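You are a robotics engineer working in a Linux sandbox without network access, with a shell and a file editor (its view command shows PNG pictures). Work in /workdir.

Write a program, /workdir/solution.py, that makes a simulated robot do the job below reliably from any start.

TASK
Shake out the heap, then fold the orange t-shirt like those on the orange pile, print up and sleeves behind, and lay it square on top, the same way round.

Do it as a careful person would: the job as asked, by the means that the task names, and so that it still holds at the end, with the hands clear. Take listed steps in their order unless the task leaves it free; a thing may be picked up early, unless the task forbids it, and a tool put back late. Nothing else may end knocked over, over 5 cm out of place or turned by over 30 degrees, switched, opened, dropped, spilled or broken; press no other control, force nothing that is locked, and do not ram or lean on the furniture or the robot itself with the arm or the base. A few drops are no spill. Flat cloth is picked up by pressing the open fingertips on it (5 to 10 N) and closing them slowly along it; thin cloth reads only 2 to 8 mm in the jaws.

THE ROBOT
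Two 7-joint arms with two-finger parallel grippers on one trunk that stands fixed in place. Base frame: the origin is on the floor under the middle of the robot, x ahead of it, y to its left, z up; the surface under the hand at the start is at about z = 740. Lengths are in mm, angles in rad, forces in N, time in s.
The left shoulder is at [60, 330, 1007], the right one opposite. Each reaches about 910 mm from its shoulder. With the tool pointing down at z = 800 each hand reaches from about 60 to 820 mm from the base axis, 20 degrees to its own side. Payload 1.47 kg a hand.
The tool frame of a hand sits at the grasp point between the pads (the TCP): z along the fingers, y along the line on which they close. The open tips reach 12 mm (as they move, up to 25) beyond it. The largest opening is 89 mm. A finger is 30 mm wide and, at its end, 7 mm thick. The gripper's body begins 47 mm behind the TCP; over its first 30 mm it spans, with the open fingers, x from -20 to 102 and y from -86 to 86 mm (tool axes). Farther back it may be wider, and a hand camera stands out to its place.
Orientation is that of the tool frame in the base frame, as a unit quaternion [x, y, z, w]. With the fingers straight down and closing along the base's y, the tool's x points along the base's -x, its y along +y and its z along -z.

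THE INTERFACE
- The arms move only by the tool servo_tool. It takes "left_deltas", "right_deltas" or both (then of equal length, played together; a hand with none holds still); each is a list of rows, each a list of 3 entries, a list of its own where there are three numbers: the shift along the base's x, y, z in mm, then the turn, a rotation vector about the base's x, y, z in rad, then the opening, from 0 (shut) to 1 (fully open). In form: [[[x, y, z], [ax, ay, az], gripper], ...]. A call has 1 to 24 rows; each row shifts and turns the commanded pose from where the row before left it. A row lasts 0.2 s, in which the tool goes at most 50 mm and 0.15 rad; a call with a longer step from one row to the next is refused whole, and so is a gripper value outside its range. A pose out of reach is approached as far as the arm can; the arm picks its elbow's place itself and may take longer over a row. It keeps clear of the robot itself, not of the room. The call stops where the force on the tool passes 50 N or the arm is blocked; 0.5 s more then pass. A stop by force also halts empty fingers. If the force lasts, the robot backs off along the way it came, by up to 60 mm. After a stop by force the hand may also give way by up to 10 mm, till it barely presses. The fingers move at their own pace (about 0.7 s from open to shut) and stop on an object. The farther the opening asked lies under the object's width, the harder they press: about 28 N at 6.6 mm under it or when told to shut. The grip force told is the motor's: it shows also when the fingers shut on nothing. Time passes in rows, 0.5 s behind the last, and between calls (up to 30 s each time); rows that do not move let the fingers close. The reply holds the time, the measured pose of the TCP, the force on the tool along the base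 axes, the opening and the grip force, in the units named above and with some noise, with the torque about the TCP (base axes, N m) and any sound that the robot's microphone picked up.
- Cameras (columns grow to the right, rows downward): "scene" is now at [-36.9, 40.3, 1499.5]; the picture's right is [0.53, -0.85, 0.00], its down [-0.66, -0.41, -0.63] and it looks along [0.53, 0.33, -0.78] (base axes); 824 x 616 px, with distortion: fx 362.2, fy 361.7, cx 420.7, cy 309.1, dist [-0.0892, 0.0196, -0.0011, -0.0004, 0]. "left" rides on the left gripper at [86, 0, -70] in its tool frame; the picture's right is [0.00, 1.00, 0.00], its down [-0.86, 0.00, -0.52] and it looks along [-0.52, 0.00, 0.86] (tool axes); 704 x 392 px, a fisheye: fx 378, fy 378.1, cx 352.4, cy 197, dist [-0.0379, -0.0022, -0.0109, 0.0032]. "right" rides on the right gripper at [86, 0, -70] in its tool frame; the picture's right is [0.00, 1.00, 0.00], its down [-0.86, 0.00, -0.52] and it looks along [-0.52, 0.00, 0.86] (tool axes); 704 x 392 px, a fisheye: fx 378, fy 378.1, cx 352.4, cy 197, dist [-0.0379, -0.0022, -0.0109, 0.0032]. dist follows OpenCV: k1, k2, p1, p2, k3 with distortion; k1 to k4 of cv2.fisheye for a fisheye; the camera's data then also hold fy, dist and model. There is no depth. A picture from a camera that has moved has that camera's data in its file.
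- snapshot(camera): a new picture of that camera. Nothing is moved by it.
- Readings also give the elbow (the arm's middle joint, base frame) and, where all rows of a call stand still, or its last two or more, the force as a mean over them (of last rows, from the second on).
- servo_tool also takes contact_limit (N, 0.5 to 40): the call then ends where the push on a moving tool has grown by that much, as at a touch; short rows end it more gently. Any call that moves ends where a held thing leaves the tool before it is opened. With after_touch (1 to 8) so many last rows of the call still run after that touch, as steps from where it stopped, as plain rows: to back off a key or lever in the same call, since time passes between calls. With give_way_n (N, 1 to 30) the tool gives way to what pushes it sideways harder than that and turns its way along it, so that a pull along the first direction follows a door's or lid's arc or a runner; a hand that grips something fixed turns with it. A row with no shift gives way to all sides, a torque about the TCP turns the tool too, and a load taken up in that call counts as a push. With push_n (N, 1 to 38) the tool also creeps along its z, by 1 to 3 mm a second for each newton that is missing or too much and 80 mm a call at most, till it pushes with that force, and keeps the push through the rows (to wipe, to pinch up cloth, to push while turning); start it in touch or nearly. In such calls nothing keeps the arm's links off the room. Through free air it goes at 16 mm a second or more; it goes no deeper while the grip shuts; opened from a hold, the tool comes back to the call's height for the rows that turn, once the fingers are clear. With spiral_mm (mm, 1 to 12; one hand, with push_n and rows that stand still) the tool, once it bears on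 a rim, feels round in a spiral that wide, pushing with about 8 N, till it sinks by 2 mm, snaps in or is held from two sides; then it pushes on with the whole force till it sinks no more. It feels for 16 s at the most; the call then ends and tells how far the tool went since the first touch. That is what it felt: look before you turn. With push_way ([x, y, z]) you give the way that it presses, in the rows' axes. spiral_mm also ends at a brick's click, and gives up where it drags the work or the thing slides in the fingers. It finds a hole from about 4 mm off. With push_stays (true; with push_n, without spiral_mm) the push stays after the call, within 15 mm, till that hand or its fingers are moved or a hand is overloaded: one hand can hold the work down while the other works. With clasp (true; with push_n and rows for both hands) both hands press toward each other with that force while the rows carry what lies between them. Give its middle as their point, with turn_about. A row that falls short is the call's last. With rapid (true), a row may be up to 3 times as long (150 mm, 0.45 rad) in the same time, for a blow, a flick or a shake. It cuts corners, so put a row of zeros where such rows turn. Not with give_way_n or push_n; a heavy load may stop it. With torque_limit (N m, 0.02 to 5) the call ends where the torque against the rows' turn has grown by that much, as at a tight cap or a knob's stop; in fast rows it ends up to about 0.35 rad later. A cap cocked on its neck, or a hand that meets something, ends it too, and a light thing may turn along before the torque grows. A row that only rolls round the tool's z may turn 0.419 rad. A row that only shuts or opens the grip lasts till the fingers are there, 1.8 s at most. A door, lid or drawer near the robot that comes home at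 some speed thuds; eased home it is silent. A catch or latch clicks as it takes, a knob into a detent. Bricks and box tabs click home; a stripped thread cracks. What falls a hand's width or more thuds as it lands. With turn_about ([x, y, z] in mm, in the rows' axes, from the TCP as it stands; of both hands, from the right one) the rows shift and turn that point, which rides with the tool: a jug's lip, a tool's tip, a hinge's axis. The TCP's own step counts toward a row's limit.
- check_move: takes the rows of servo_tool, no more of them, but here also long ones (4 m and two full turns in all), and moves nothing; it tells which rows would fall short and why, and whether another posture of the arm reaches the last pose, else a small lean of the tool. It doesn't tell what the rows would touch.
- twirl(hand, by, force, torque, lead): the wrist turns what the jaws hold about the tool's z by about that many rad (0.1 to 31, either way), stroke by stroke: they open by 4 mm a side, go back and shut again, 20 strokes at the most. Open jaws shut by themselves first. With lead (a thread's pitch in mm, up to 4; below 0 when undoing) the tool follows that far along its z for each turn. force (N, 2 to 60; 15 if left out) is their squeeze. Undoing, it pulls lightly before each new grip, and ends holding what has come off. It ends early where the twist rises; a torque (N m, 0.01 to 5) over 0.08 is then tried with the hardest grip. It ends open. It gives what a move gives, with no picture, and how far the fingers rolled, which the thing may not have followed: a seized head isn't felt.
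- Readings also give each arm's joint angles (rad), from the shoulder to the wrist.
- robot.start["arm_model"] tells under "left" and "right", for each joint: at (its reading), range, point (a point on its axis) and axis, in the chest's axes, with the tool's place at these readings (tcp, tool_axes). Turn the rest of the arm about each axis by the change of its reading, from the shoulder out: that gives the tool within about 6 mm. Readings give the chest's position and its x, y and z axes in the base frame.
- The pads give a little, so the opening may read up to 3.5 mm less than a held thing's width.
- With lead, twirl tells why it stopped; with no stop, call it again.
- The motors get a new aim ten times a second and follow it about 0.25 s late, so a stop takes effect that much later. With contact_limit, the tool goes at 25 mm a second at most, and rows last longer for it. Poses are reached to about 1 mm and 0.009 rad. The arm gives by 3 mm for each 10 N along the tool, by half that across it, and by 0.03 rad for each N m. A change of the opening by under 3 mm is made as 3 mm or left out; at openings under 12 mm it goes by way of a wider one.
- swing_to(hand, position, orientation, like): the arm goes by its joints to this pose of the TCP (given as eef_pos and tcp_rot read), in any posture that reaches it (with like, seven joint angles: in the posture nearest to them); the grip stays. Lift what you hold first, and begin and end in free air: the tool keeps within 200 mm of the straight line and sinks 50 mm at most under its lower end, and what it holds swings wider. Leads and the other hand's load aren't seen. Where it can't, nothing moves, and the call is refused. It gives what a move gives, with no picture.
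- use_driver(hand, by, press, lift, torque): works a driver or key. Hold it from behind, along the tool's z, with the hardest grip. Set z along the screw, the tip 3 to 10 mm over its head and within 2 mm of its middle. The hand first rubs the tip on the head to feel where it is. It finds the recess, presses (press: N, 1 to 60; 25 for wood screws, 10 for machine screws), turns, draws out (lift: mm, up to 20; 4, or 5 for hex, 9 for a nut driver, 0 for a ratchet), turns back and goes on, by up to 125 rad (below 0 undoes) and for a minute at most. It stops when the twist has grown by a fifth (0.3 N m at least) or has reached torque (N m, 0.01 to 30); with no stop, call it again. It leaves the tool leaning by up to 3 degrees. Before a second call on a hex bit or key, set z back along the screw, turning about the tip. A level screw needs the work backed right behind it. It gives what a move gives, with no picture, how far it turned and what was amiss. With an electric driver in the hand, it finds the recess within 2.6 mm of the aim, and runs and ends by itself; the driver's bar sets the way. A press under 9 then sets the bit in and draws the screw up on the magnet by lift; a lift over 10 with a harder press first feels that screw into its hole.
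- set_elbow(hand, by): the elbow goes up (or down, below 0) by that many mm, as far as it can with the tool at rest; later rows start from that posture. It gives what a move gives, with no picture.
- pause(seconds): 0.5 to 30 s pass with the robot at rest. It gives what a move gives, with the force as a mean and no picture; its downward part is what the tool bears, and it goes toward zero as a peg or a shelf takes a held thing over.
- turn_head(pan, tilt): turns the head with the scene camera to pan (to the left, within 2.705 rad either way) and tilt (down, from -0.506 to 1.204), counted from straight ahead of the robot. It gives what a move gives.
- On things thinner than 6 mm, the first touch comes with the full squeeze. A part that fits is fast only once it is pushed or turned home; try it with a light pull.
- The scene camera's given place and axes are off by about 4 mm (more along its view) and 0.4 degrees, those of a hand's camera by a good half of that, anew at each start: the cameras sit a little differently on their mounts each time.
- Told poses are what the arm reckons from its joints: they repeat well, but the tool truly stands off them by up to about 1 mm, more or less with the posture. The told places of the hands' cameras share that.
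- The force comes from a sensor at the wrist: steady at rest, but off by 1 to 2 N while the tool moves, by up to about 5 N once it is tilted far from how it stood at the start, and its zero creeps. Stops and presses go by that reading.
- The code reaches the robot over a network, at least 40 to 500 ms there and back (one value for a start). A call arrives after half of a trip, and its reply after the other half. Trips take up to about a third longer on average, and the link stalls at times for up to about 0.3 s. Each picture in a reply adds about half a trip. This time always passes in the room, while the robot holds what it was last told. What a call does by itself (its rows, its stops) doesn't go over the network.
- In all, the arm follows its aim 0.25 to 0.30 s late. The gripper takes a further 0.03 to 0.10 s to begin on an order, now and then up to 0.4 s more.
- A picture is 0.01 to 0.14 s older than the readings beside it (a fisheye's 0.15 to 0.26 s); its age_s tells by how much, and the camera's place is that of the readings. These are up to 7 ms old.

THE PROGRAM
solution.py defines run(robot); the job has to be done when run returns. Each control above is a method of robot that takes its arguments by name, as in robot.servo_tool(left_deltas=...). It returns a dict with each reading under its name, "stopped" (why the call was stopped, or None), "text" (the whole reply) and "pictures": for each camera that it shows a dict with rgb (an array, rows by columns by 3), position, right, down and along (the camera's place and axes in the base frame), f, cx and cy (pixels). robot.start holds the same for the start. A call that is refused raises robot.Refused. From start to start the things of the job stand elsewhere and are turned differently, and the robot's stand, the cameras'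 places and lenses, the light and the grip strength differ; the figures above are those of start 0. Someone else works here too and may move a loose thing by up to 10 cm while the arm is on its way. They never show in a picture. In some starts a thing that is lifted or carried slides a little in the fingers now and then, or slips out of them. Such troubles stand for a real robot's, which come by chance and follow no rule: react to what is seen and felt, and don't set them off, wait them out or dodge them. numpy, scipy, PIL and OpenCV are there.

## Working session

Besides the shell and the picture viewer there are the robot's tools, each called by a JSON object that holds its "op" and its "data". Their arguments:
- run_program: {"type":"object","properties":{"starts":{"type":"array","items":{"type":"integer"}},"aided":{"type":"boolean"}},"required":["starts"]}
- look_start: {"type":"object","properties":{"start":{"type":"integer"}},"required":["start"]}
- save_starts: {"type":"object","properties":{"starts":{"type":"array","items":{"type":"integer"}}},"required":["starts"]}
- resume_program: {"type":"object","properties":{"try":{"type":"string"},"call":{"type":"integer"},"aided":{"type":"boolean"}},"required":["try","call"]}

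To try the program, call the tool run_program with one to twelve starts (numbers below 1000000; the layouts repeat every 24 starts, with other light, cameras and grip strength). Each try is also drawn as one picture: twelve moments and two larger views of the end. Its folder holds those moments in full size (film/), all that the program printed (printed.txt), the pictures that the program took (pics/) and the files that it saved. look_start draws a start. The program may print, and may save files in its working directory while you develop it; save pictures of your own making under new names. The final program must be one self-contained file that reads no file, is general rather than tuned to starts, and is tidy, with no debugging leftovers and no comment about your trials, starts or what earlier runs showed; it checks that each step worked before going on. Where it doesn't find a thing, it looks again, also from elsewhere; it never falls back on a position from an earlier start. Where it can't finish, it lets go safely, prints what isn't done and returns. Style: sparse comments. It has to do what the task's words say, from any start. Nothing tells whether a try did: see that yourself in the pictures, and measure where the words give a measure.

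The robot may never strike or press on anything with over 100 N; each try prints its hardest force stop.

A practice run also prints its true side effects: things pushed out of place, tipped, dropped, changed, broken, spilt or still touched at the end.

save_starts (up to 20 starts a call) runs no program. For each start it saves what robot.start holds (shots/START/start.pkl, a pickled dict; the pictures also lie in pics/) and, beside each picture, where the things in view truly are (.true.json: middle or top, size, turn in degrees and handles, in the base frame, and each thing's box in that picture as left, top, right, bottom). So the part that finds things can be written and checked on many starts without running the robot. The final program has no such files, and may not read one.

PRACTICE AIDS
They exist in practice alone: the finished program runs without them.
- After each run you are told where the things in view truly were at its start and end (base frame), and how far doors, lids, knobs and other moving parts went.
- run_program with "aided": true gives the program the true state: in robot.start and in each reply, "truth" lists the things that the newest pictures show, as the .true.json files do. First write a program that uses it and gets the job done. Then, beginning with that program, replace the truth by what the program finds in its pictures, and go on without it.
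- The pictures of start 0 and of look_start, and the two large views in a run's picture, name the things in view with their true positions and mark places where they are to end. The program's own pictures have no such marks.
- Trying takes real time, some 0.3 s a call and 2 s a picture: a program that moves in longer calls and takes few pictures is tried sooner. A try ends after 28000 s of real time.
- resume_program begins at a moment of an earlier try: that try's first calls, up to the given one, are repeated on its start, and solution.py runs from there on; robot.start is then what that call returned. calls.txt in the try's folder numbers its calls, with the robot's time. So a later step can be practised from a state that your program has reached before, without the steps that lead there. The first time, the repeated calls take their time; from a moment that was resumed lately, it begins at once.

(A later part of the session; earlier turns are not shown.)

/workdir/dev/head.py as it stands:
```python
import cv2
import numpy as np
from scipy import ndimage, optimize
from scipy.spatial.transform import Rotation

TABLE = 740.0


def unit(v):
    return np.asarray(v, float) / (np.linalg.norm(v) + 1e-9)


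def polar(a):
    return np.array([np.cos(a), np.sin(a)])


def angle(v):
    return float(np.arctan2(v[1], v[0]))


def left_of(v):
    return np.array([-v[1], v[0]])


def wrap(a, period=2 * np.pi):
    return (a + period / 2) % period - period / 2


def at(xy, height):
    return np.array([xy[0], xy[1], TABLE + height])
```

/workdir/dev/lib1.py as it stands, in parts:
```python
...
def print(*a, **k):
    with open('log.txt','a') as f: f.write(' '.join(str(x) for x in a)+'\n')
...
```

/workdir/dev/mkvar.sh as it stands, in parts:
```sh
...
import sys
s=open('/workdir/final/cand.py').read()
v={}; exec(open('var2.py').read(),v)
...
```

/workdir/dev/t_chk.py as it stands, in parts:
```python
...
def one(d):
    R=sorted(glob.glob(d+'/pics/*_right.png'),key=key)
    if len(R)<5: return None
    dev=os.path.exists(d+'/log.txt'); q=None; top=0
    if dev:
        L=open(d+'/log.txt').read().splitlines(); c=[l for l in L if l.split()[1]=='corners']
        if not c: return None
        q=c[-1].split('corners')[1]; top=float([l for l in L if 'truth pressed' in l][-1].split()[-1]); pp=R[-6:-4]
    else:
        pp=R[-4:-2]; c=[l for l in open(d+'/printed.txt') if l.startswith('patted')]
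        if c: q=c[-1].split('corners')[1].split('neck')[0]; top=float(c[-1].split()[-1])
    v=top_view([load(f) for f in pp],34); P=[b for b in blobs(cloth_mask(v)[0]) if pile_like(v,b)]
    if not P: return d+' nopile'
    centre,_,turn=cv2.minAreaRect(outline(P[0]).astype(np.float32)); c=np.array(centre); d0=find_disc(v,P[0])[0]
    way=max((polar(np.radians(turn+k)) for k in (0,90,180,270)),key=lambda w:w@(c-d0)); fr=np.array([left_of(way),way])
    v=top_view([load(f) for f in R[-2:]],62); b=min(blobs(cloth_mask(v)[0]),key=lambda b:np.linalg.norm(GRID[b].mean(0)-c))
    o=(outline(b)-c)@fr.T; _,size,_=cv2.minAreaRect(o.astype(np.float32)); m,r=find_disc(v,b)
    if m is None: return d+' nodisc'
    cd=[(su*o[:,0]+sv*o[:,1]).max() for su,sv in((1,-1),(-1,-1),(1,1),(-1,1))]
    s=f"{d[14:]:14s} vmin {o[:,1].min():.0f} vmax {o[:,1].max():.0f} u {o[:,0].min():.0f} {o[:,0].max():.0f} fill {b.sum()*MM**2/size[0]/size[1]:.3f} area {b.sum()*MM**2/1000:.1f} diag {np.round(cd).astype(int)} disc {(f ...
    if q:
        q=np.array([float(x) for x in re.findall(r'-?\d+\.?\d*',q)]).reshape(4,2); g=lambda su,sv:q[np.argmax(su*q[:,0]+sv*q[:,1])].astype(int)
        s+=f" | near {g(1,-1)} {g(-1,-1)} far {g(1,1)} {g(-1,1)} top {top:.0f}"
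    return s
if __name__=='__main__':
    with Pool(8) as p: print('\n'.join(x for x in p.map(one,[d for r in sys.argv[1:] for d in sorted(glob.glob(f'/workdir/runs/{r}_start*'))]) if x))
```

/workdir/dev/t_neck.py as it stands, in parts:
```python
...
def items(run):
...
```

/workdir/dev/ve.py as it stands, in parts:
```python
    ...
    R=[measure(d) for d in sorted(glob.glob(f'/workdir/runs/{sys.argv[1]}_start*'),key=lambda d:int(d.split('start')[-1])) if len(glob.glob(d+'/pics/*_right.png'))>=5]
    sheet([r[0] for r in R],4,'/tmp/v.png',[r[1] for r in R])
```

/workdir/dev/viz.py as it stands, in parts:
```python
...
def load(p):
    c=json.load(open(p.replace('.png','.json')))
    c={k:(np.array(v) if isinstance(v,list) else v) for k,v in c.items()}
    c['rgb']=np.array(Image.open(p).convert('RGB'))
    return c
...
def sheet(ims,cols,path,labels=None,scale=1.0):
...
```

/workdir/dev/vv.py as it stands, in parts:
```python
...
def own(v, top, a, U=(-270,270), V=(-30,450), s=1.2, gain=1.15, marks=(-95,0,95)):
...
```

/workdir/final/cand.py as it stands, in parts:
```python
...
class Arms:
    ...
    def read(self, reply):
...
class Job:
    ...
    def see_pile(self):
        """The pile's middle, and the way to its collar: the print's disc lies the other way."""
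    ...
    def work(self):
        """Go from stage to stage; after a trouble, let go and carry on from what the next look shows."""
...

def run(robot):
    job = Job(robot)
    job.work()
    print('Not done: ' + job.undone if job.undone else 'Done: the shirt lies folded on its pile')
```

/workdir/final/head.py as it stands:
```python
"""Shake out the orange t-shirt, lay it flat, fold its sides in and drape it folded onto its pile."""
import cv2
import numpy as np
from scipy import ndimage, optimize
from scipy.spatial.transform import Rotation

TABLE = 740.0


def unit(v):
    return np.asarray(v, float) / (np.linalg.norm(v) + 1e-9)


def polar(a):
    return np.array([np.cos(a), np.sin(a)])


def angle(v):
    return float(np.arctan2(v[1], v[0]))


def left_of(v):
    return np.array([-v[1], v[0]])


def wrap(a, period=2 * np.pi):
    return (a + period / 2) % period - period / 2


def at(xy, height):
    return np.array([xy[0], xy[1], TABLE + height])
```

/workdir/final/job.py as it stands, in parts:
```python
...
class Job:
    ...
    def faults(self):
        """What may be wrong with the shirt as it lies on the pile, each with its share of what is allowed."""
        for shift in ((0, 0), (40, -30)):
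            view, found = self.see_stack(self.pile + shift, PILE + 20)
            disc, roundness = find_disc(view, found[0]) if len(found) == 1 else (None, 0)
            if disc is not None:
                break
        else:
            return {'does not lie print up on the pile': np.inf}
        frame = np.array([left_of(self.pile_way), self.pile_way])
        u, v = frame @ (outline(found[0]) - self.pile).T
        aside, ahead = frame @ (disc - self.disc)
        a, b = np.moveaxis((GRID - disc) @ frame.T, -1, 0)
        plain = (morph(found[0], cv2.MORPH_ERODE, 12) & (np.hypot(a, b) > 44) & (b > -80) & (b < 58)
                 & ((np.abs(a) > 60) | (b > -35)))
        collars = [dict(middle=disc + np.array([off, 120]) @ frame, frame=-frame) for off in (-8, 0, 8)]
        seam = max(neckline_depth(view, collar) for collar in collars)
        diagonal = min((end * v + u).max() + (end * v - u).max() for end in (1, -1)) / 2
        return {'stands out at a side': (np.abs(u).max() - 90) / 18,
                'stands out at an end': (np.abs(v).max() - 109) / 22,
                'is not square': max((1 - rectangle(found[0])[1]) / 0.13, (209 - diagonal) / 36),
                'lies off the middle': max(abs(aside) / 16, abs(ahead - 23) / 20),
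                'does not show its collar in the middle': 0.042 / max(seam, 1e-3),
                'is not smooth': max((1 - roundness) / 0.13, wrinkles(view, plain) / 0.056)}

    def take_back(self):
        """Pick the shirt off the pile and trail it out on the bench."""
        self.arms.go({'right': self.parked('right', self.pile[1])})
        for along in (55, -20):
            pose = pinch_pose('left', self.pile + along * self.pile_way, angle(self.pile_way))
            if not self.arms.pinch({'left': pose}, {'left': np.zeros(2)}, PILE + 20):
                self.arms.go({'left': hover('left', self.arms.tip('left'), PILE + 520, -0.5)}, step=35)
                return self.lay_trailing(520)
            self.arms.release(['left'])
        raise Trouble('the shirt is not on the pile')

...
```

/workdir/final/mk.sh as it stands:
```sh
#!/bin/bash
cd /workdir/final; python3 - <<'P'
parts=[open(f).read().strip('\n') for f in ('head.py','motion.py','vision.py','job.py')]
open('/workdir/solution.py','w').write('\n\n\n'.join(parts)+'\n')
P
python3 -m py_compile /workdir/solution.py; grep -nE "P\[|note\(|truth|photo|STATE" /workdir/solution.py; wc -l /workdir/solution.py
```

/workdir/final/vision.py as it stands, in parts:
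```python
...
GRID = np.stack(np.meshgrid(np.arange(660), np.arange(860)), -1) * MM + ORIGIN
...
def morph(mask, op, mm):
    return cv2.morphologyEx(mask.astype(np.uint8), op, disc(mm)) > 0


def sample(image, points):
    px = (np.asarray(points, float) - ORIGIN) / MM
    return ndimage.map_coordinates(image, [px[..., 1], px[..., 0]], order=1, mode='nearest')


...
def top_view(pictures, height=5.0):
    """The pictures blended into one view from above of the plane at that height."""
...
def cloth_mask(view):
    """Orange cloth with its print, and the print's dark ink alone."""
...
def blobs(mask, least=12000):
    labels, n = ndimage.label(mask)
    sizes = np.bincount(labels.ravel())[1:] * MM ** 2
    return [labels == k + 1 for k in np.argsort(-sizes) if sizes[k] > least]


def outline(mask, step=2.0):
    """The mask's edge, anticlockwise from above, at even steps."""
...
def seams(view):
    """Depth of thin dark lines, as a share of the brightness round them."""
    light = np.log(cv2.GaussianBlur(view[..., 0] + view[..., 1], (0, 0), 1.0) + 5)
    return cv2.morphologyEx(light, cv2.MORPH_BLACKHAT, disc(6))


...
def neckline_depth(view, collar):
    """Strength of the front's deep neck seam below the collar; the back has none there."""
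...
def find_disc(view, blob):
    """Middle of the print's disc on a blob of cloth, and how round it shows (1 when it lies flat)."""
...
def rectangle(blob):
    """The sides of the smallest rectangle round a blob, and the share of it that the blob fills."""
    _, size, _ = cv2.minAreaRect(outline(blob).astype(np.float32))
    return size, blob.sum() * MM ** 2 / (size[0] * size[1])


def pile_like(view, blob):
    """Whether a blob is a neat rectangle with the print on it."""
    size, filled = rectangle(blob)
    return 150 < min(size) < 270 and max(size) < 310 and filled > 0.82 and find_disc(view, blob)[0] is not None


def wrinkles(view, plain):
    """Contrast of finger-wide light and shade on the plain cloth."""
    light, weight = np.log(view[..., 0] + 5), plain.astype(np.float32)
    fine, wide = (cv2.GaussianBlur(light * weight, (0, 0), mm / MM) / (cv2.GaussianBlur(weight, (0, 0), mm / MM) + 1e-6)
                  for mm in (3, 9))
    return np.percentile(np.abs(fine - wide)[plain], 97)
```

View /tmp/c.png

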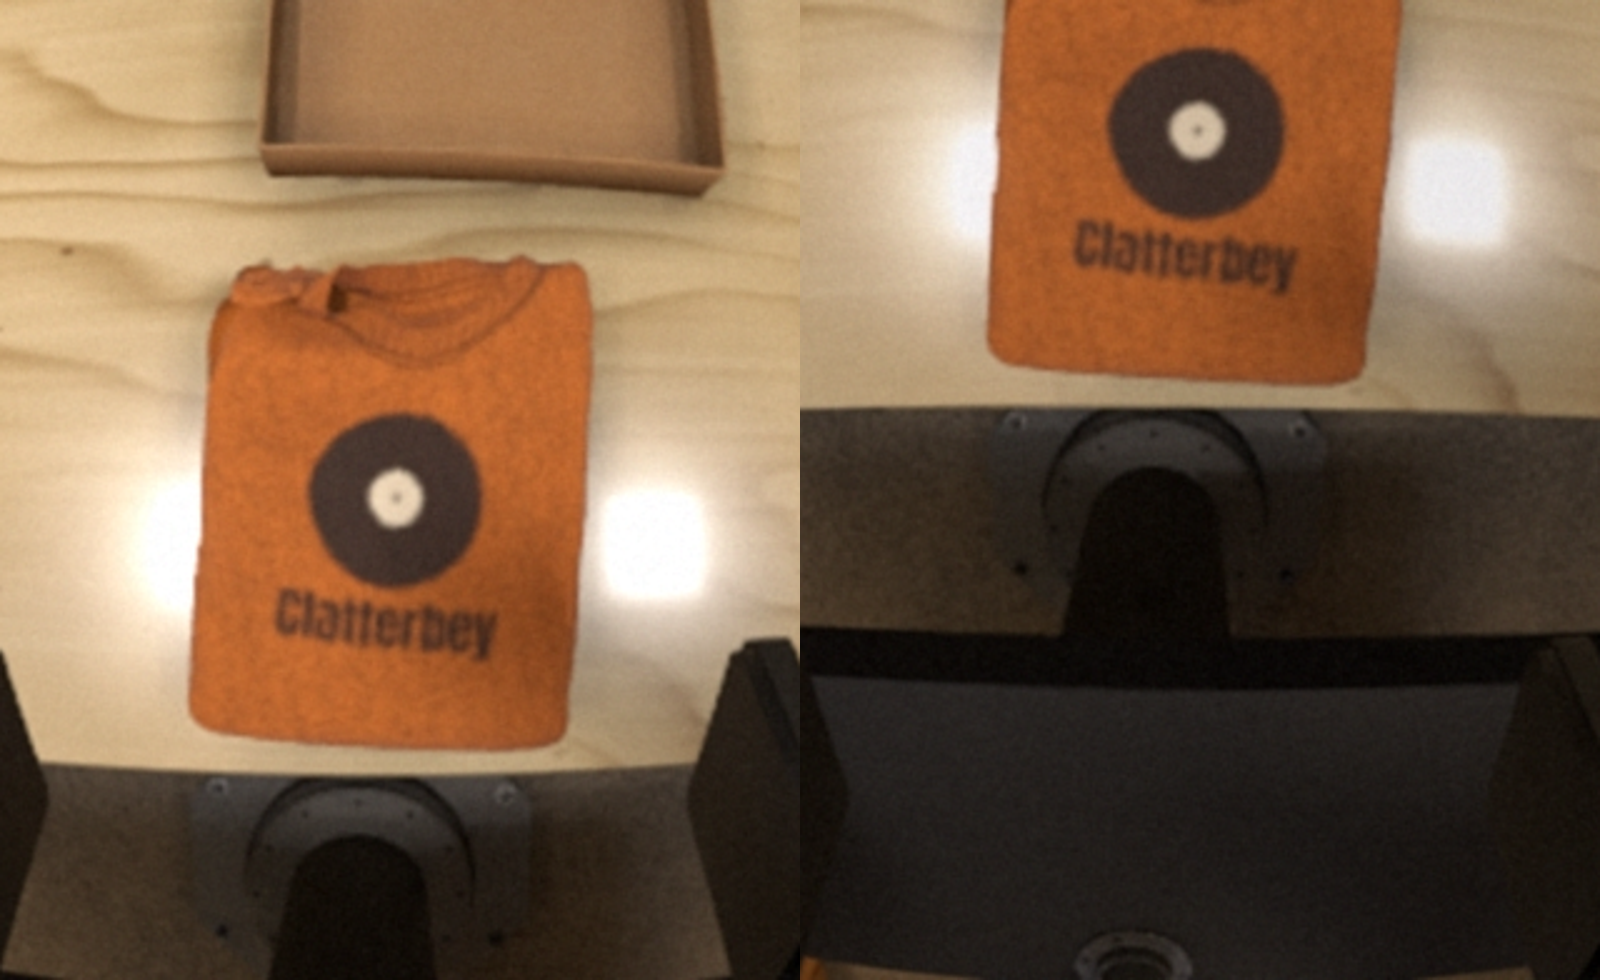

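```bash
cd /workdir/dev; cat > t_sh.py <<'P'
import sys
from viz import load, pics, sheet, Image, glob, os, re, json, pickle
import vv
exec(open('/workdir/final/head.py').read()); exec(open('/workdir/final/vision.py').read())
from multiprocessing import Pool
key=lambda f:int(os.path.basename(f).split('_')[0])
def one(d):
    R=sorted(glob.glob(d+'/pics/*_right.png'),key=key)
    if len(R)<5: return None
    dev=os.path.exists(d+'/log.txt'); top=0
    if dev:
        L=open(d+'/log.txt').read().splitlines(); c=[l for l in L if l.split()[1]=='corners']
        if not c: return None
        top=float([l for l in L if 'truth pressed' in l][-1].split()[-1]); pp=R[-6:-4]
    else:
        pp=R[-4:-2]; c=[l for l in open(d+'/printed.txt') if l.startswith('patted')]
        if c: top=float(c[-1].split()[-1])
    v=top_view([load(f) for f in pp],34); P=[b for b in blobs(cloth_mask(v)[0]) if pile_like(v,b)]
    if not P: return None
    centre,_,turn=cv2.minAreaRect(outline(P[0]).astype(np.float32)); c=np.array(centre); d0=find_disc(v,P[0])[0]
    way=max((polar(np.radians(turn+k)) for k in (0,90,180,270)),key=lambda w:w@(c-d0)); fr=np.array([left_of(way),way])
    v=top_view([load(f) for f in R[-2:]],62); B=min(blobs(cloth_mask(v)[0]),key=lambda b:np.linalg.norm(GRID[b].mean(0)-c))
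    m,r=find_disc(v,B)
    if m is None: return None
    a,b=np.moveaxis((GRID-m)@fr.T,-1,0)
    res=[]
    for er in (6,9):
        inner=morph(B,cv2.MORPH_ERODE,er)
        z=inner&(b>45)
        res.append(wrinkles(v,z))
    inner=morph(B,cv2.MORPH_ERODE,7)
    neck=np.hypot(a/66,(b-120)/82)<1
    z=inner&(b>45)&~neck
    res.append(wrinkles(v,z))
    # collar seam by halves
    lines=seams(v); t=np.linspace(0.5,np.pi-0.5,30); best=(0,None)
    for off in (-12,-8,-4,0,4,8,12):
      for half in np.arange(48,70,3):
        for deep in np.arange(52,82,2):
            s=sample(lines,m+np.array([off,120])@fr+np.stack([half*np.cos(t),deep*np.sin(t)],1)@-fr)
            q=np.percentile(s,35)
            if q>best[0]: best=(q,off,half,deep)
    im=vv.own(v,m,angle(way),U=(-115,115),V=(20,125),s=0.75,marks=(),gain=1.0)
    return d[14:].replace('_start',':'),top,res,best,im
if __name__=='__main__':
    with Pool(8) as p: R=[x for x in p.map(one,[d for r in sys.argv[1:] for d in sorted(glob.glob(f'/workdir/runs/{r}_start*'))]) if x]
    pickle.dump(R,open('/tmp/sh.pkl','wb'))
    R.sort(key=lambda r:-r[2][0])
    for r in R: print(r[0],r[1],np.round(r[2],3),np.round(r[3],3))
    sheet([r[4] for r in R[:50]],5,'/tmp/v.png',[f'{r[0]} {r[2][0]:.3f} {r[2][2]:.3f} {r[1]:.0f}' for r in R[:50]])
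P
python3 t_sh.py 021 022 023 024 030 031 032 | head -60
```

```text
multiprocessing.pool.RemoteTraceback: 
"""
Traceback (most recent call last):
  File "/workdir/dev/t_sh.py", line 43, in one
    im=vv.own(v,m,angle(way),U=(-115,115),V=(20,125),s=0.75,marks=(),gain=1.0)
  File "/workdir/dev/vv.py", line 20, in own
    for g in range(0,V[1],100): im[int((V[1]-g)/s),::4]=(0,255,255)
                                ~~^^^^^^^^^^^^^^^^^^^^^
IndexError: index 166 is out of bounds for axis 0 with size 140
"""

The above exception was the direct cause of the following exception:

Traceback (most recent call last):
  File "/workdir/dev/t_sh.py", line 46, in <module>
    with Pool(8) as p: R=[x for x in p.map(one,[d for r in sys.argv[1:] for d in sorted(glob.glob(f'/workdir/runs/{r}_start*'))]) if x]
                                     ~~~~~^^^^^^^^^^^^^^^^^^^^^^^^^^^^^^^^^^^^^^^^^^^^^^^^^^^^^^^^^^^^^^^^^^^^^^^^^^^^^^^^^^^^^^^
IndexError: index 166 is out of bounds for axis 0 with size 140
```

View /tmp/v.png

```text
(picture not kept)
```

```bash
cd /workdir/dev; sed -i 's/V=(20,125),s=0.75/V=(-1,125),s=0.75/' t_sh.py; python3 t_sh.py 021 022 023 024 030 031 032 | head -60
```

```text
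021:177 832.0 [0.13 0.14 0.12] [ 0.01 -8.   48.   64.  ]
024:265 0 [0.12 0.12 0.1 ] [ 0.03  0.   66.   52.  ]
021:172 840.0 [0.1  0.1  0.13] [  0.03 -12.    60.    64.  ]
022:200 816.0 [0.09 0.07 0.02] [ 0.08  0.   54.   60.  ]
031:339 0 [0.09 0.08 0.03] [ 0.06 -8.   48.   58.  ]
031:340 0 [0.08 0.07 0.02] [ 0.07  0.   48.   58.  ]
032:357 0 [0.08 0.08 0.05] [ 0.07 -4.   48.   56.  ]
023:284 0 [0.08 0.07 0.05] [ 0.07 -8.   48.   58.  ]
032:356 0 [0.07 0.07 0.03] [ 0.08  4.   51.   60.  ]
023:276 0 [0.07 0.07 0.03] [ 0.08  8.   51.   58.  ]
032:358 0 [0.07 0.06 0.03] [ 0.08  8.   51.   56.  ]
024:267 0 [0.07 0.06 0.03] [ 0.08 -4.   51.   58.  ]
032:351 0 [0.06 0.06 0.06] [ 0.07 -4.   48.   58.  ]
023:280 0 [0.06 0.06 0.04] [ 0.08  4.   48.   58.  ]
021:189 823.0 [0.06 0.06 0.06] [  0.08 -12.    51.    60.  ]
032:348 0 [0.06 0.06 0.02] [ 0.09  4.   51.   56.  ]
024:269 0 [0.06 0.06 0.03] [ 0.07 -8.   57.   58.  ]
031:342 0 [0.06 0.06 0.02] [ 0.08  0.   48.   58.  ]
030:313 808.0 [0.06 0.06 0.06] [ 0.07 -4.   48.   58.  ]
031:343 0 [0.06 0.06 0.03] [ 0.1 -4.  51.  60. ]
024:264 0 [0.06 0.06 0.02] [ 0.09  0.   51.   56.  ]
032:355 0 [0.06 0.06 0.02] [ 0.08 -4.   51.   58.  ]
030:297 821.0 [0.06 0.06 0.02] [ 0.08  0.   51.   60.  ]
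030:291 813.0 [0.06 0.06 0.03] [ 0.09 -4.   51.   58.  ]
021:171 815.0 [0.06 0.06 0.03] [ 0.08 -8.   48.   58.  ]
024:266 0 [0.06 0.06 0.02] [ 0.07  0.   54.   56.  ]
023:278 0 [0.06 0.06 0.03] [ 0.08 -4.   51.   58.  ]
023:277 0 [0.06 0.06 0.02] [ 0.08  4.   51.   58.  ]
032:352 0 [0.06 0.06 0.03] [ 0.09  0.   48.   58.  ]
021:235 810.0 [0.06 0.05 0.03] [ 0.08 -8.   51.   58.  ]
024:274 0 [0.06 0.05 0.04] [  0.07 -12.    54.    60.  ]
030:307 812.0 [0.06 0.06 0.03] [  0.07 -12.    51.    60.  ]
032:359 0 [0.06 0.06 0.04] [ 0.09  8.   54.   60.  ]
031:336 0 [0.06 0.06 0.06] [  0.07 -12.    48.    58.  ]
032:353 0 [0.06 0.06 0.02] [ 0.08  0.   51.   56.  ]
024:273 0 [0.06 0.06 0.02] [ 0.07  0.   54.   56.  ]
023:286 0 [0.06 0.06 0.02] [ 0.07 -8.   48.   58.  ]
032:349 0 [0.06 0.06 0.02] [ 0.07  4.   48.   58.  ]
030:309 809.0 [0.06 0.06 0.02] [ 0.08 -4.   48.   58.  ]
021:169 810.0 [0.06 0.06 0.03] [ 0.08  0.   48.   60.  ]
022:193 809.0 [0.06 0.06 0.02] [ 0.08 -8.   51.   58.  ]
022:195 810.0 [0.06 0.06 0.06] [  0.06 -12.    48.    60.  ]
021:176 833.0 [0.06 0.06 0.06] [ 0.02 -4.   69.   66.  ]
030:301 813.0 [0.06 0.06 0.03] [ 0.08  4.   57.   56.  ]
024:268 0 [0.06 0.06 0.02] [ 0.08 -8.   48.   58.  ]
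030:293 816.0 [0.06 0.06 0.03] [ 0.07 -8.   48.   60.  ]
030:305 823.0 [0.06 0.06 0.02] [ 0.08 -8.   51.   58.  ]
031:341 0 [0.06 0.06 0.02] [ 0.06 -8.   48.   58.  ]
030:289 812.0 [0.06 0.06 0.02] [ 0.08  4.   51.   60.  ]
032:350 0 [0.06 0.06 0.02] [ 0.06 -8.   51.   58.  ]
031:347 0 [0.06 0.06 0.03] [ 0.08 -4.   51.   60.  ]
023:281 0 [0.06 0.06 0.02] [ 0.08 -4.   51.   58.  ]
024:271 0 [0.06 0.05 0.02] [ 0.09  4.   54.   58.  ]
022:213 814.0 [0.06 0.05 0.03] [ 0.08 -4.   51.   58.  ]
022:194 814.0 [0.06 0.06 0.02] [ 0.08 -4.   48.   60.  ]
031:345 0 [0.06 0.06 0.02] [ 0.09 -4.   51.   58.  ]
023:285 0 [0.06 0.06 0.03] [ 0.08 -8.   54.   56.  ]
032:354 0 [0.06 0.05 0.02] [ 0.07  4.   51.   56.  ]
021:175 812.0 [0.06 0.06 0.05] [  0.06 -12.    48.    62.  ]
023:279 0 [0.06 0.05 0.03] [ 0.08  0.   48.   60.  ]
```

View /tmp/v.png

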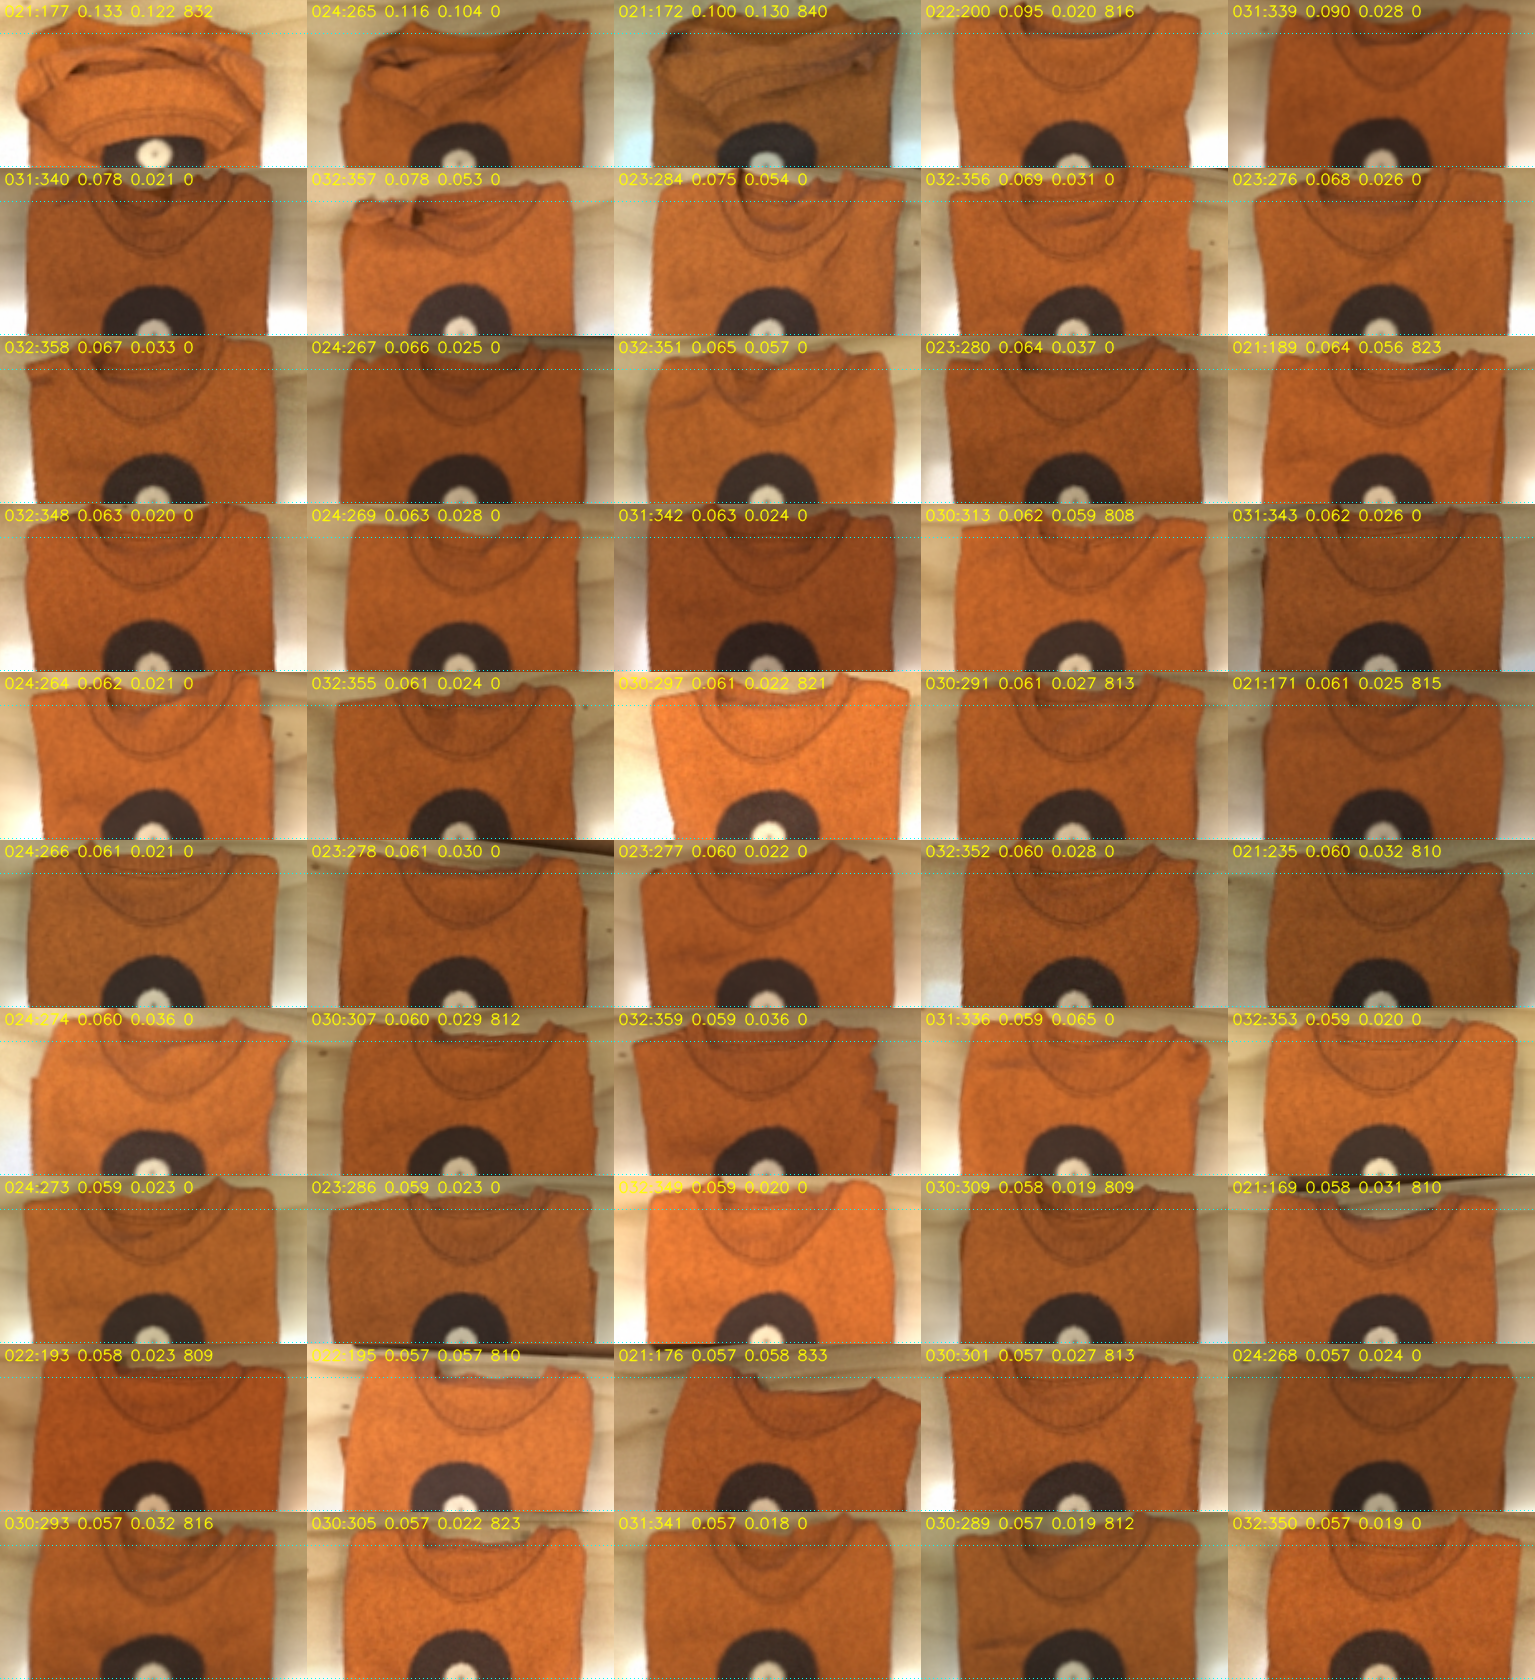

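```bash
cd /workdir/dev; python3 - <<'P'
s=open('t_sh.py').read()
a=s.index("    res=[]"); b=s.index("    # collar seam")
s=s[:a]+"""    res=[]
    for er,lim,lo,hi in ((6,40,58,100),(6,40,58,200),(6,34,70,100),(8,45,58,200),(6,45,70,105),(5,50,70,200)):
        z=morph(B,cv2.MORPH_ERODE,er)&(b>lo)&(b<hi)&(np.abs(a)>lim)
        res.append(max(wrinkles(v,z&(s*a>0)) for s in (1,-1)))
"""+s[b:]
s=s.replace("for r in R: print(r[0],r[1],np.round(r[2],3),np.round(r[3],3))","""for k in range(6): print(k,[(r[0],round(float(r[2][k]),3)) for r in sorted(R,key=lambda r:-r[2][k])[:12]], np.median([r[2][k] for r in R]))""")
open('t_sh2.py','w').write(s)
P
python3 t_sh2.py 021 022 023 024 030 031 032
```

```text
0 [('024:265', 0.218), ('021:177', 0.212), ('021:172', 0.212), ('032:357', 0.081), ('030:313', 0.078), ('021:169', 0.077), ('023:279', 0.077), ('031:337', 0.074), ('031:345', 0.073), ('022:199', 0.073), ('023:287', 0.072), ('021:189', 0.071)] 0.060802948
1 [('024:265', 0.218), ('021:177', 0.209), ('021:172', 0.207), ('032:358', 0.108), ('023:276', 0.107), ('021:189', 0.104), ('032:357', 0.081), ('030:291', 0.079), ('023:280', 0.079), ('030:313', 0.078), ('023:279', 0.077), ('021:169', 0.077)] 0.06405431
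2 [('021:177', 0.24), ('021:172', 0.22), ('024:265', 0.197), ('032:357', 0.134), ('032:358', 0.101), ('032:350', 0.088), ('021:189', 0.086), ('030:313', 0.081), ('024:269', 0.078), ('024:268', 0.077), ('031:341', 0.076), ('021:235', 0.075)] 0.06274826
3 [('021:177', 0.214), ('021:172', 0.187), ('024:265', 0.177), ('032:349', 0.091), ('032:353', 0.086), ('030:313', 0.084), ('024:271', 0.083), ('023:280', 0.082), ('031:342', 0.081), ('021:169', 0.08), ('031:337', 0.078), ('032:357', 0.078)] 0.063660465
4 [('021:177', 0.256), ('021:172', 0.226), ('024:265', 0.17), ('032:359', 0.095), ('021:189', 0.093), ('031:342', 0.09), ('021:235', 0.088), ('023:280', 0.088), ('032:353', 0.087), ('031:337', 0.086), ('030:313', 0.084), ('024:271', 0.083)] 0.06821483
5 [('021:177', 0.277), ('021:172', 0.271), ('024:265', 0.169), ('023:280', 0.096), ('032:357', 0.096), ('021:169', 0.094), ('021:235', 0.093), ('031:342', 0.092), ('023:283', 0.09), ('032:354', 0.088), ('024:271', 0.088), ('021:173', 0.088)] 0.06927792
```

```bash
cd /workdir/final; python3 - <<'P'
s=open('job.py').read()
a=s.index("        frame = np.array([left_of(self.pile_way), self.pile_way])\n        u, v = frame @ (outline(found[0])")
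b=s.index("    def take_back(self):")
s=s[:a]+'''        frame = np.array([left_of(self.pile_way), self.pile_way])
        u, v = frame @ (outline(found[0]) - self.pile).T
        diagonal = min((end * v + u).max() + (end * v - u).max() for end in (1, -1)) / 2
        aside, ahead = frame @ (disc - self.disc)
        collars = [dict(middle=disc + np.array([off, 120]) @ frame, frame=-frame) for off in (-8, 0, 8)]
        seam = max(neckline_depth(view, collar) for collar in collars)
        a, b = np.moveaxis((GRID - disc) @ frame.T, -1, 0)
        chest = (morph(found[0], cv2.MORPH_ERODE, 12) & (np.hypot(a, b) > 44) & (b > -80) & (b < 58)
                 & ((np.abs(a) > 60) | (b > -35)))
        yoke = morph(found[0], cv2.MORPH_ERODE, 6) & (b > 70) & (b < 100)
        rucks = max(wrinkles(view, yoke & (side * a > 34)) for side in (1, -1))
        return {'stands out at a side': (np.abs(u).max() - 90) / 15,
                'stands out at an end': (np.abs(v - 2).max() - 109) / 14,
                'is not square': max((1 - rectangle(found[0])[1]) / 0.13, (209 - diagonal) / 36),
                'lies off the middle': max(abs(aside) / 16, abs(ahead - 23) / 20),
                'does not show its collar in the middle': 0.042 / max(seam, 1e-3),
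                'is not smooth': max((1 - roundness) / 0.13, wrinkles(view, chest) / 0.056, rucks / 0.115)}

'''+s[b:]
open('job.py','w').write(s)
s=open('vision.py').read()
a='''    """Contrast of finger-wide light and shade on the plain cloth."""
'''
assert a in s
s=s.replace(a,a+'''    if not plain.any():
        return np.inf
''')
open('vision.py','w').write(s)
P
./mk.sh; awk 'length>120' /workdir/solution.py; cp /workdir/solution.py cand.py; cd /workdir/dev; python3 fake.py 022_start194 194 2>&1 | tail -3; cat res_head.py; cat fake.py
```

```text
1029 /workdir/solution.py
Done: the shirt lies folded on its pile
import glob, json, os
from PIL import Image
np.set_printoptions(suppress=True, precision=2, linewidth=200)
START = int(os.getcwd().split('start')[-1].split('_')[0])
def load(p):
    c = {k: (np.array(v) if isinstance(v, list) else v) for k, v in json.load(open(p[:-3] + 'json')).items()}
    c['rgb'] = np.array(Image.open(p).convert('RGB')); return c
def restore(robot, run, k=0):
    job = Job(robot); d = f'/workdir/runs/{run}_start{START}/pics/'
    key = lambda f: int(os.path.basename(f).split('_')[0])
    L, R = (sorted(glob.glob(d + f'*_{h}.png'), key=key) for h in HANDS)
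    job.look = lambda *a: [load(p) for p in L[1:3]]; job.survey()
    job.look = lambda *a: [load(p) for p in R[1 + 4 * k:3 + 4 * k]]; job.see_pile(); del job.look
    return job
def show(job, tag):
    r = job.robot.snapshot(camera='scene'); fr = np.array([left_of(job.pile_way), job.pile_way])
    for t in r.get('truth') or []:
        if t['name'] == 'orange t-shirt':
            print(tag, 'corners', ((np.array(t['corners'])[:, :2] - job.pile) @ fr.T).round().astype(int).tolist(), 'neck', (fr @ (t['neck'][:2] - job.pile)).round(), t['neck'][2], 'top', t['top_z'])
    for h in HANDS if tag == 'before' else ():
        print('   ', h, fr @ (job.arms.tip(h) - job.pile), job.arms.pose[h][2:], job.arms.reply[h + '_gripper_width'], job.arms.force(h))
# kinematic dry run: replays the pictures of an earlier try, to catch coding errors
import sys,os,glob,json,pickle,numpy as np
from PIL import Image
from scipy.spatial.transform import Rotation as R
src=f'/workdir/runs/{sys.argv[1]}'; st=sys.argv[2] if len(sys.argv)>2 else src.split('start')[-1]
os.makedirs(f'/tmp/fake_start{st}',exist_ok=True); os.chdir(f'/tmp/fake_start{st}')
for f in glob.glob('*'): os.remove(f)
def load(p):
    c={k:(np.array(v) if isinstance(v,list) else v) for k,v in json.load(open(p[:-3]+'json')).items()}
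    c['rgb']=np.array(Image.open(p).convert('RGB')); return c
class Robot:
    class Refused(Exception): pass
    def __init__(s):
        s.start=pickle.load(open('/workdir/shots/0/start.pkl','rb')); s.s=dict(s.start); s.s['stopped']=None; s.s['text']=''
        s.pics=sorted(glob.glob(src+'/pics/*_left.png')+glob.glob(src+'/pics/*_right.png'))[2:]; s.n=0
    def servo_tool(s,**k):
        for h in('left','right'):
            rows=k.get(h+'_deltas',[]); assert len(rows)<=24
            for d,r,g in rows:
                f=3 if k.get('rapid') else 1
                assert np.linalg.norm(d)<=50*f and np.linalg.norm(r)<=0.15*f,(d,r)
                s.s[h+'_eef_pos']=(np.array(s.s[h+'_eef_pos'])+d).tolist()
                s.s[h+'_tcp_rot']=(R.from_rotvec(r)*R.from_quat(s.s[h+'_tcp_rot'])).as_quat().tolist()
                s.s[h+'_gripper_width']=max(88.9*g,3.0)
                q=list(s.s[h+'_joint angles']); q[6]+=r[2]*(1 if h=='left' else -1); s.s[h+'_joint angles']=q
            s.s['time']+=0.2*len(rows)
        return dict(s.s)
    def snapshot(s,camera):
        if camera=='scene': return dict(s.s)
        s.n+=1
        return dict(s.s,pictures={camera:load(s.pics[min(s.n-1,len(s.pics)-2+(s.n-1)%2)])},truth=[dict(name='orange t-shirt',own_corners=[[0]*3]*4,neck=[0]*3,lies_open=0,top_z=0,corners=[[0]*3]*4)])
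    def turn_head(s,**k): return dict(s.s)
    def swing_to(s,**k): return dict(s.s)
    def set_elbow(s,**k): return dict(s.s)
    def pause(s,**k): return dict(s.s)
g={}; exec(compile(open('/workdir/solution.py').read(),'/workdir/solution.py','exec'),g); g['run'](Robot())
if os.path.exists('log.txt'): print(open('log.txt').read())
```

```bash
cd /workdir/dev; cat > t_f.py <<'P'
import sys,glob,os,json,types
from multiprocessing import Pool
from PIL import Image
exec(open('/workdir/final/cand.py').read())
def load(p):
    c = {k: (np.array(v) if isinstance(v, list) else v) for k, v in json.load(open(p[:-3] + 'json')).items()}
    c['rgb'] = np.array(Image.open(p).convert('RGB')); return c
def one(d):
    R=sorted(glob.glob(d+'/pics/*_right.png'),key=lambda f:int(os.path.basename(f).split('_')[0]))
    if len(R)<5: return None
    job=Job.__new__(Job); job.pile=np.array([420.,0])
    job.look=lambda *a:[load(p) for p in R[-4:-2]]; job.see_pile()
    job.look=lambda *a:[load(p) for p in R[-2:]]
    f=job.faults()
    return f'{d[14:]} {np.round(list(f.values()),2)} '+('REJECT '+max(f,key=f.get) if max(f.values())>1 else '')
if __name__=='__main__':
    with Pool(8) as p: print('\n'.join(x for x in p.map(one,[d for r in sys.argv[1:] for d in sorted(glob.glob(f'/workdir/runs/{r}_start*'))]) if x))
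P
python3 t_f.py 023 024 031 032
python3 - <<'P'
s=open('/workdir/final/cand.py').read()
s=s[:s.index('def run(robot):')]+'''
def run(robot):
    job = Job(robot)
    faults, advance = job.faults, job.advance
    def faults2():
        f = faults()
        print(round(job.elapsed), 'shares', [round(float(v), 2) for v in f.values()])
        return f if job.refolds else {'is forced': 5}
    def advance2(stage, again):
        reached = advance(stage, again)
        print(round(job.elapsed), reached, end='; ')
        return reached
    job.faults, job.advance = faults2, advance2
    job.work()
    print('Not done: ' + job.undone if job.undone else 'Done')
'''
open('/workdir/solution.py','w').write(s)
P
```

```text
023_start276 [0.55 0.78 0.83 0.8  0.5  0.58] 
023_start277 [0.72 0.42 0.72 0.27 0.54 0.72] 
023_start278 [0.87 0.8  0.59 0.62 0.51 0.57] 
023_start279 [0.21 0.34 0.98 0.35 0.55 0.68] 
023_start280 [0.76 0.32 0.8  0.65 0.5  0.58] 
023_start281 [0.25 0.74 0.36 0.4  0.51 0.59] 
023_start282 [0.32 0.71 0.56 0.17 0.52 0.49] 
023_start283 [0.06 1.   1.05 0.75 0.49 0.5 ] REJECT is not square
023_start284 [0.33 0.45 0.69 0.17 0.58 0.75] 
023_start285 [0.68 0.24 0.82 0.47 0.52 0.54] 
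023_start286 [1.   0.5  0.4  0.33 0.57 0.53] REJECT stands out at a side
023_start287 [0.15 0.44 0.72 0.43 0.54 0.56] 
024_start264 [0.41 0.74 0.8  0.24 0.48 0.58] 
024_start265 [0.51 0.83 0.96 0.41 1.28 1.72] REJECT is not smooth
024_start266 [0.41 0.82 0.62 0.22 0.58 0.53] 
024_start267 [0.69 0.71 0.77 0.42 0.55 0.52] 
024_start268 [0.45 0.48 0.73 0.43 0.54 0.67] 
024_start269 [-0.03  0.67  0.9   0.31  0.61  0.68] 
024_start270 [0.27 0.43 0.67 0.68 0.47 0.56] 
024_start271 [0.6  0.77 0.97 0.48 0.49 0.62] 
024_start272 [0.71 0.51 0.72 0.53 0.48 0.53] 
024_start273 [0.47 0.35 0.6  0.1  0.61 0.53] 
024_start274 [0.76 0.7  0.9  0.16 0.63 0.81] 
024_start275 [0.56 0.92 0.79 0.42 0.54 0.54] 
031_start336 [0.32 0.57 0.79 0.15 0.63 0.6 ] 
031_start337 [0.21 0.69 0.72 0.13 0.58 0.57] 
031_start338 [0.07 0.89 0.81 0.48 0.55 0.53] 
031_start339 [0.17 0.3  0.82 0.57 0.71 0.46] 
031_start340 [0.6  0.93 0.83 0.69 0.6  0.6 ] 
031_start341 [0.39 0.38 0.77 0.52 0.66 0.66] 
031_start342 [0.2  0.55 0.72 0.68 0.52 0.58] 
031_start343 [0.43 0.63 0.6  0.52 0.44 0.49] 
031_start344 [0.65 0.73 0.69 0.29 0.52 0.47] 
031_start345 [0.29 0.71 0.81 0.65 0.47 0.65] 
031_start346 [0.4  0.58 0.64 0.06 0.52 0.5 ] 
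031_start347 [0.2  0.61 0.59 0.2  0.51 0.53] 
032_start348 [0.3  1.03 0.92 0.88 0.46 0.56] REJECT stands out at an end
032_start349 [0.34 0.93 0.46 0.25 0.59 0.61] 
032_start350 [0.89 0.49 0.66 0.2  0.66 0.76] 
032_start351 [0.48 0.36 0.67 0.23 0.64 0.65] 
032_start352 [0.04 0.46 0.68 0.2  0.48 0.58] 
032_start353 [0.3  0.64 0.9  0.24 0.51 0.59] 
032_start354 [0.56 0.77 0.63 0.3  0.57 0.51] 
032_start355 [0.61 0.34 0.89 0.75 0.51 0.53] 
032_start356 [0.36 0.75 0.63 0.32 0.51 0.55] 
032_start357 [-0.03  0.35  0.74  0.35  0.61  1.16] REJECT is not smooth
032_start358 [0.48 0.81 0.72 0.58 0.55 0.87] 
032_start359 [0.71 0.52 0.95 0.52 0.47 0.73] 
```

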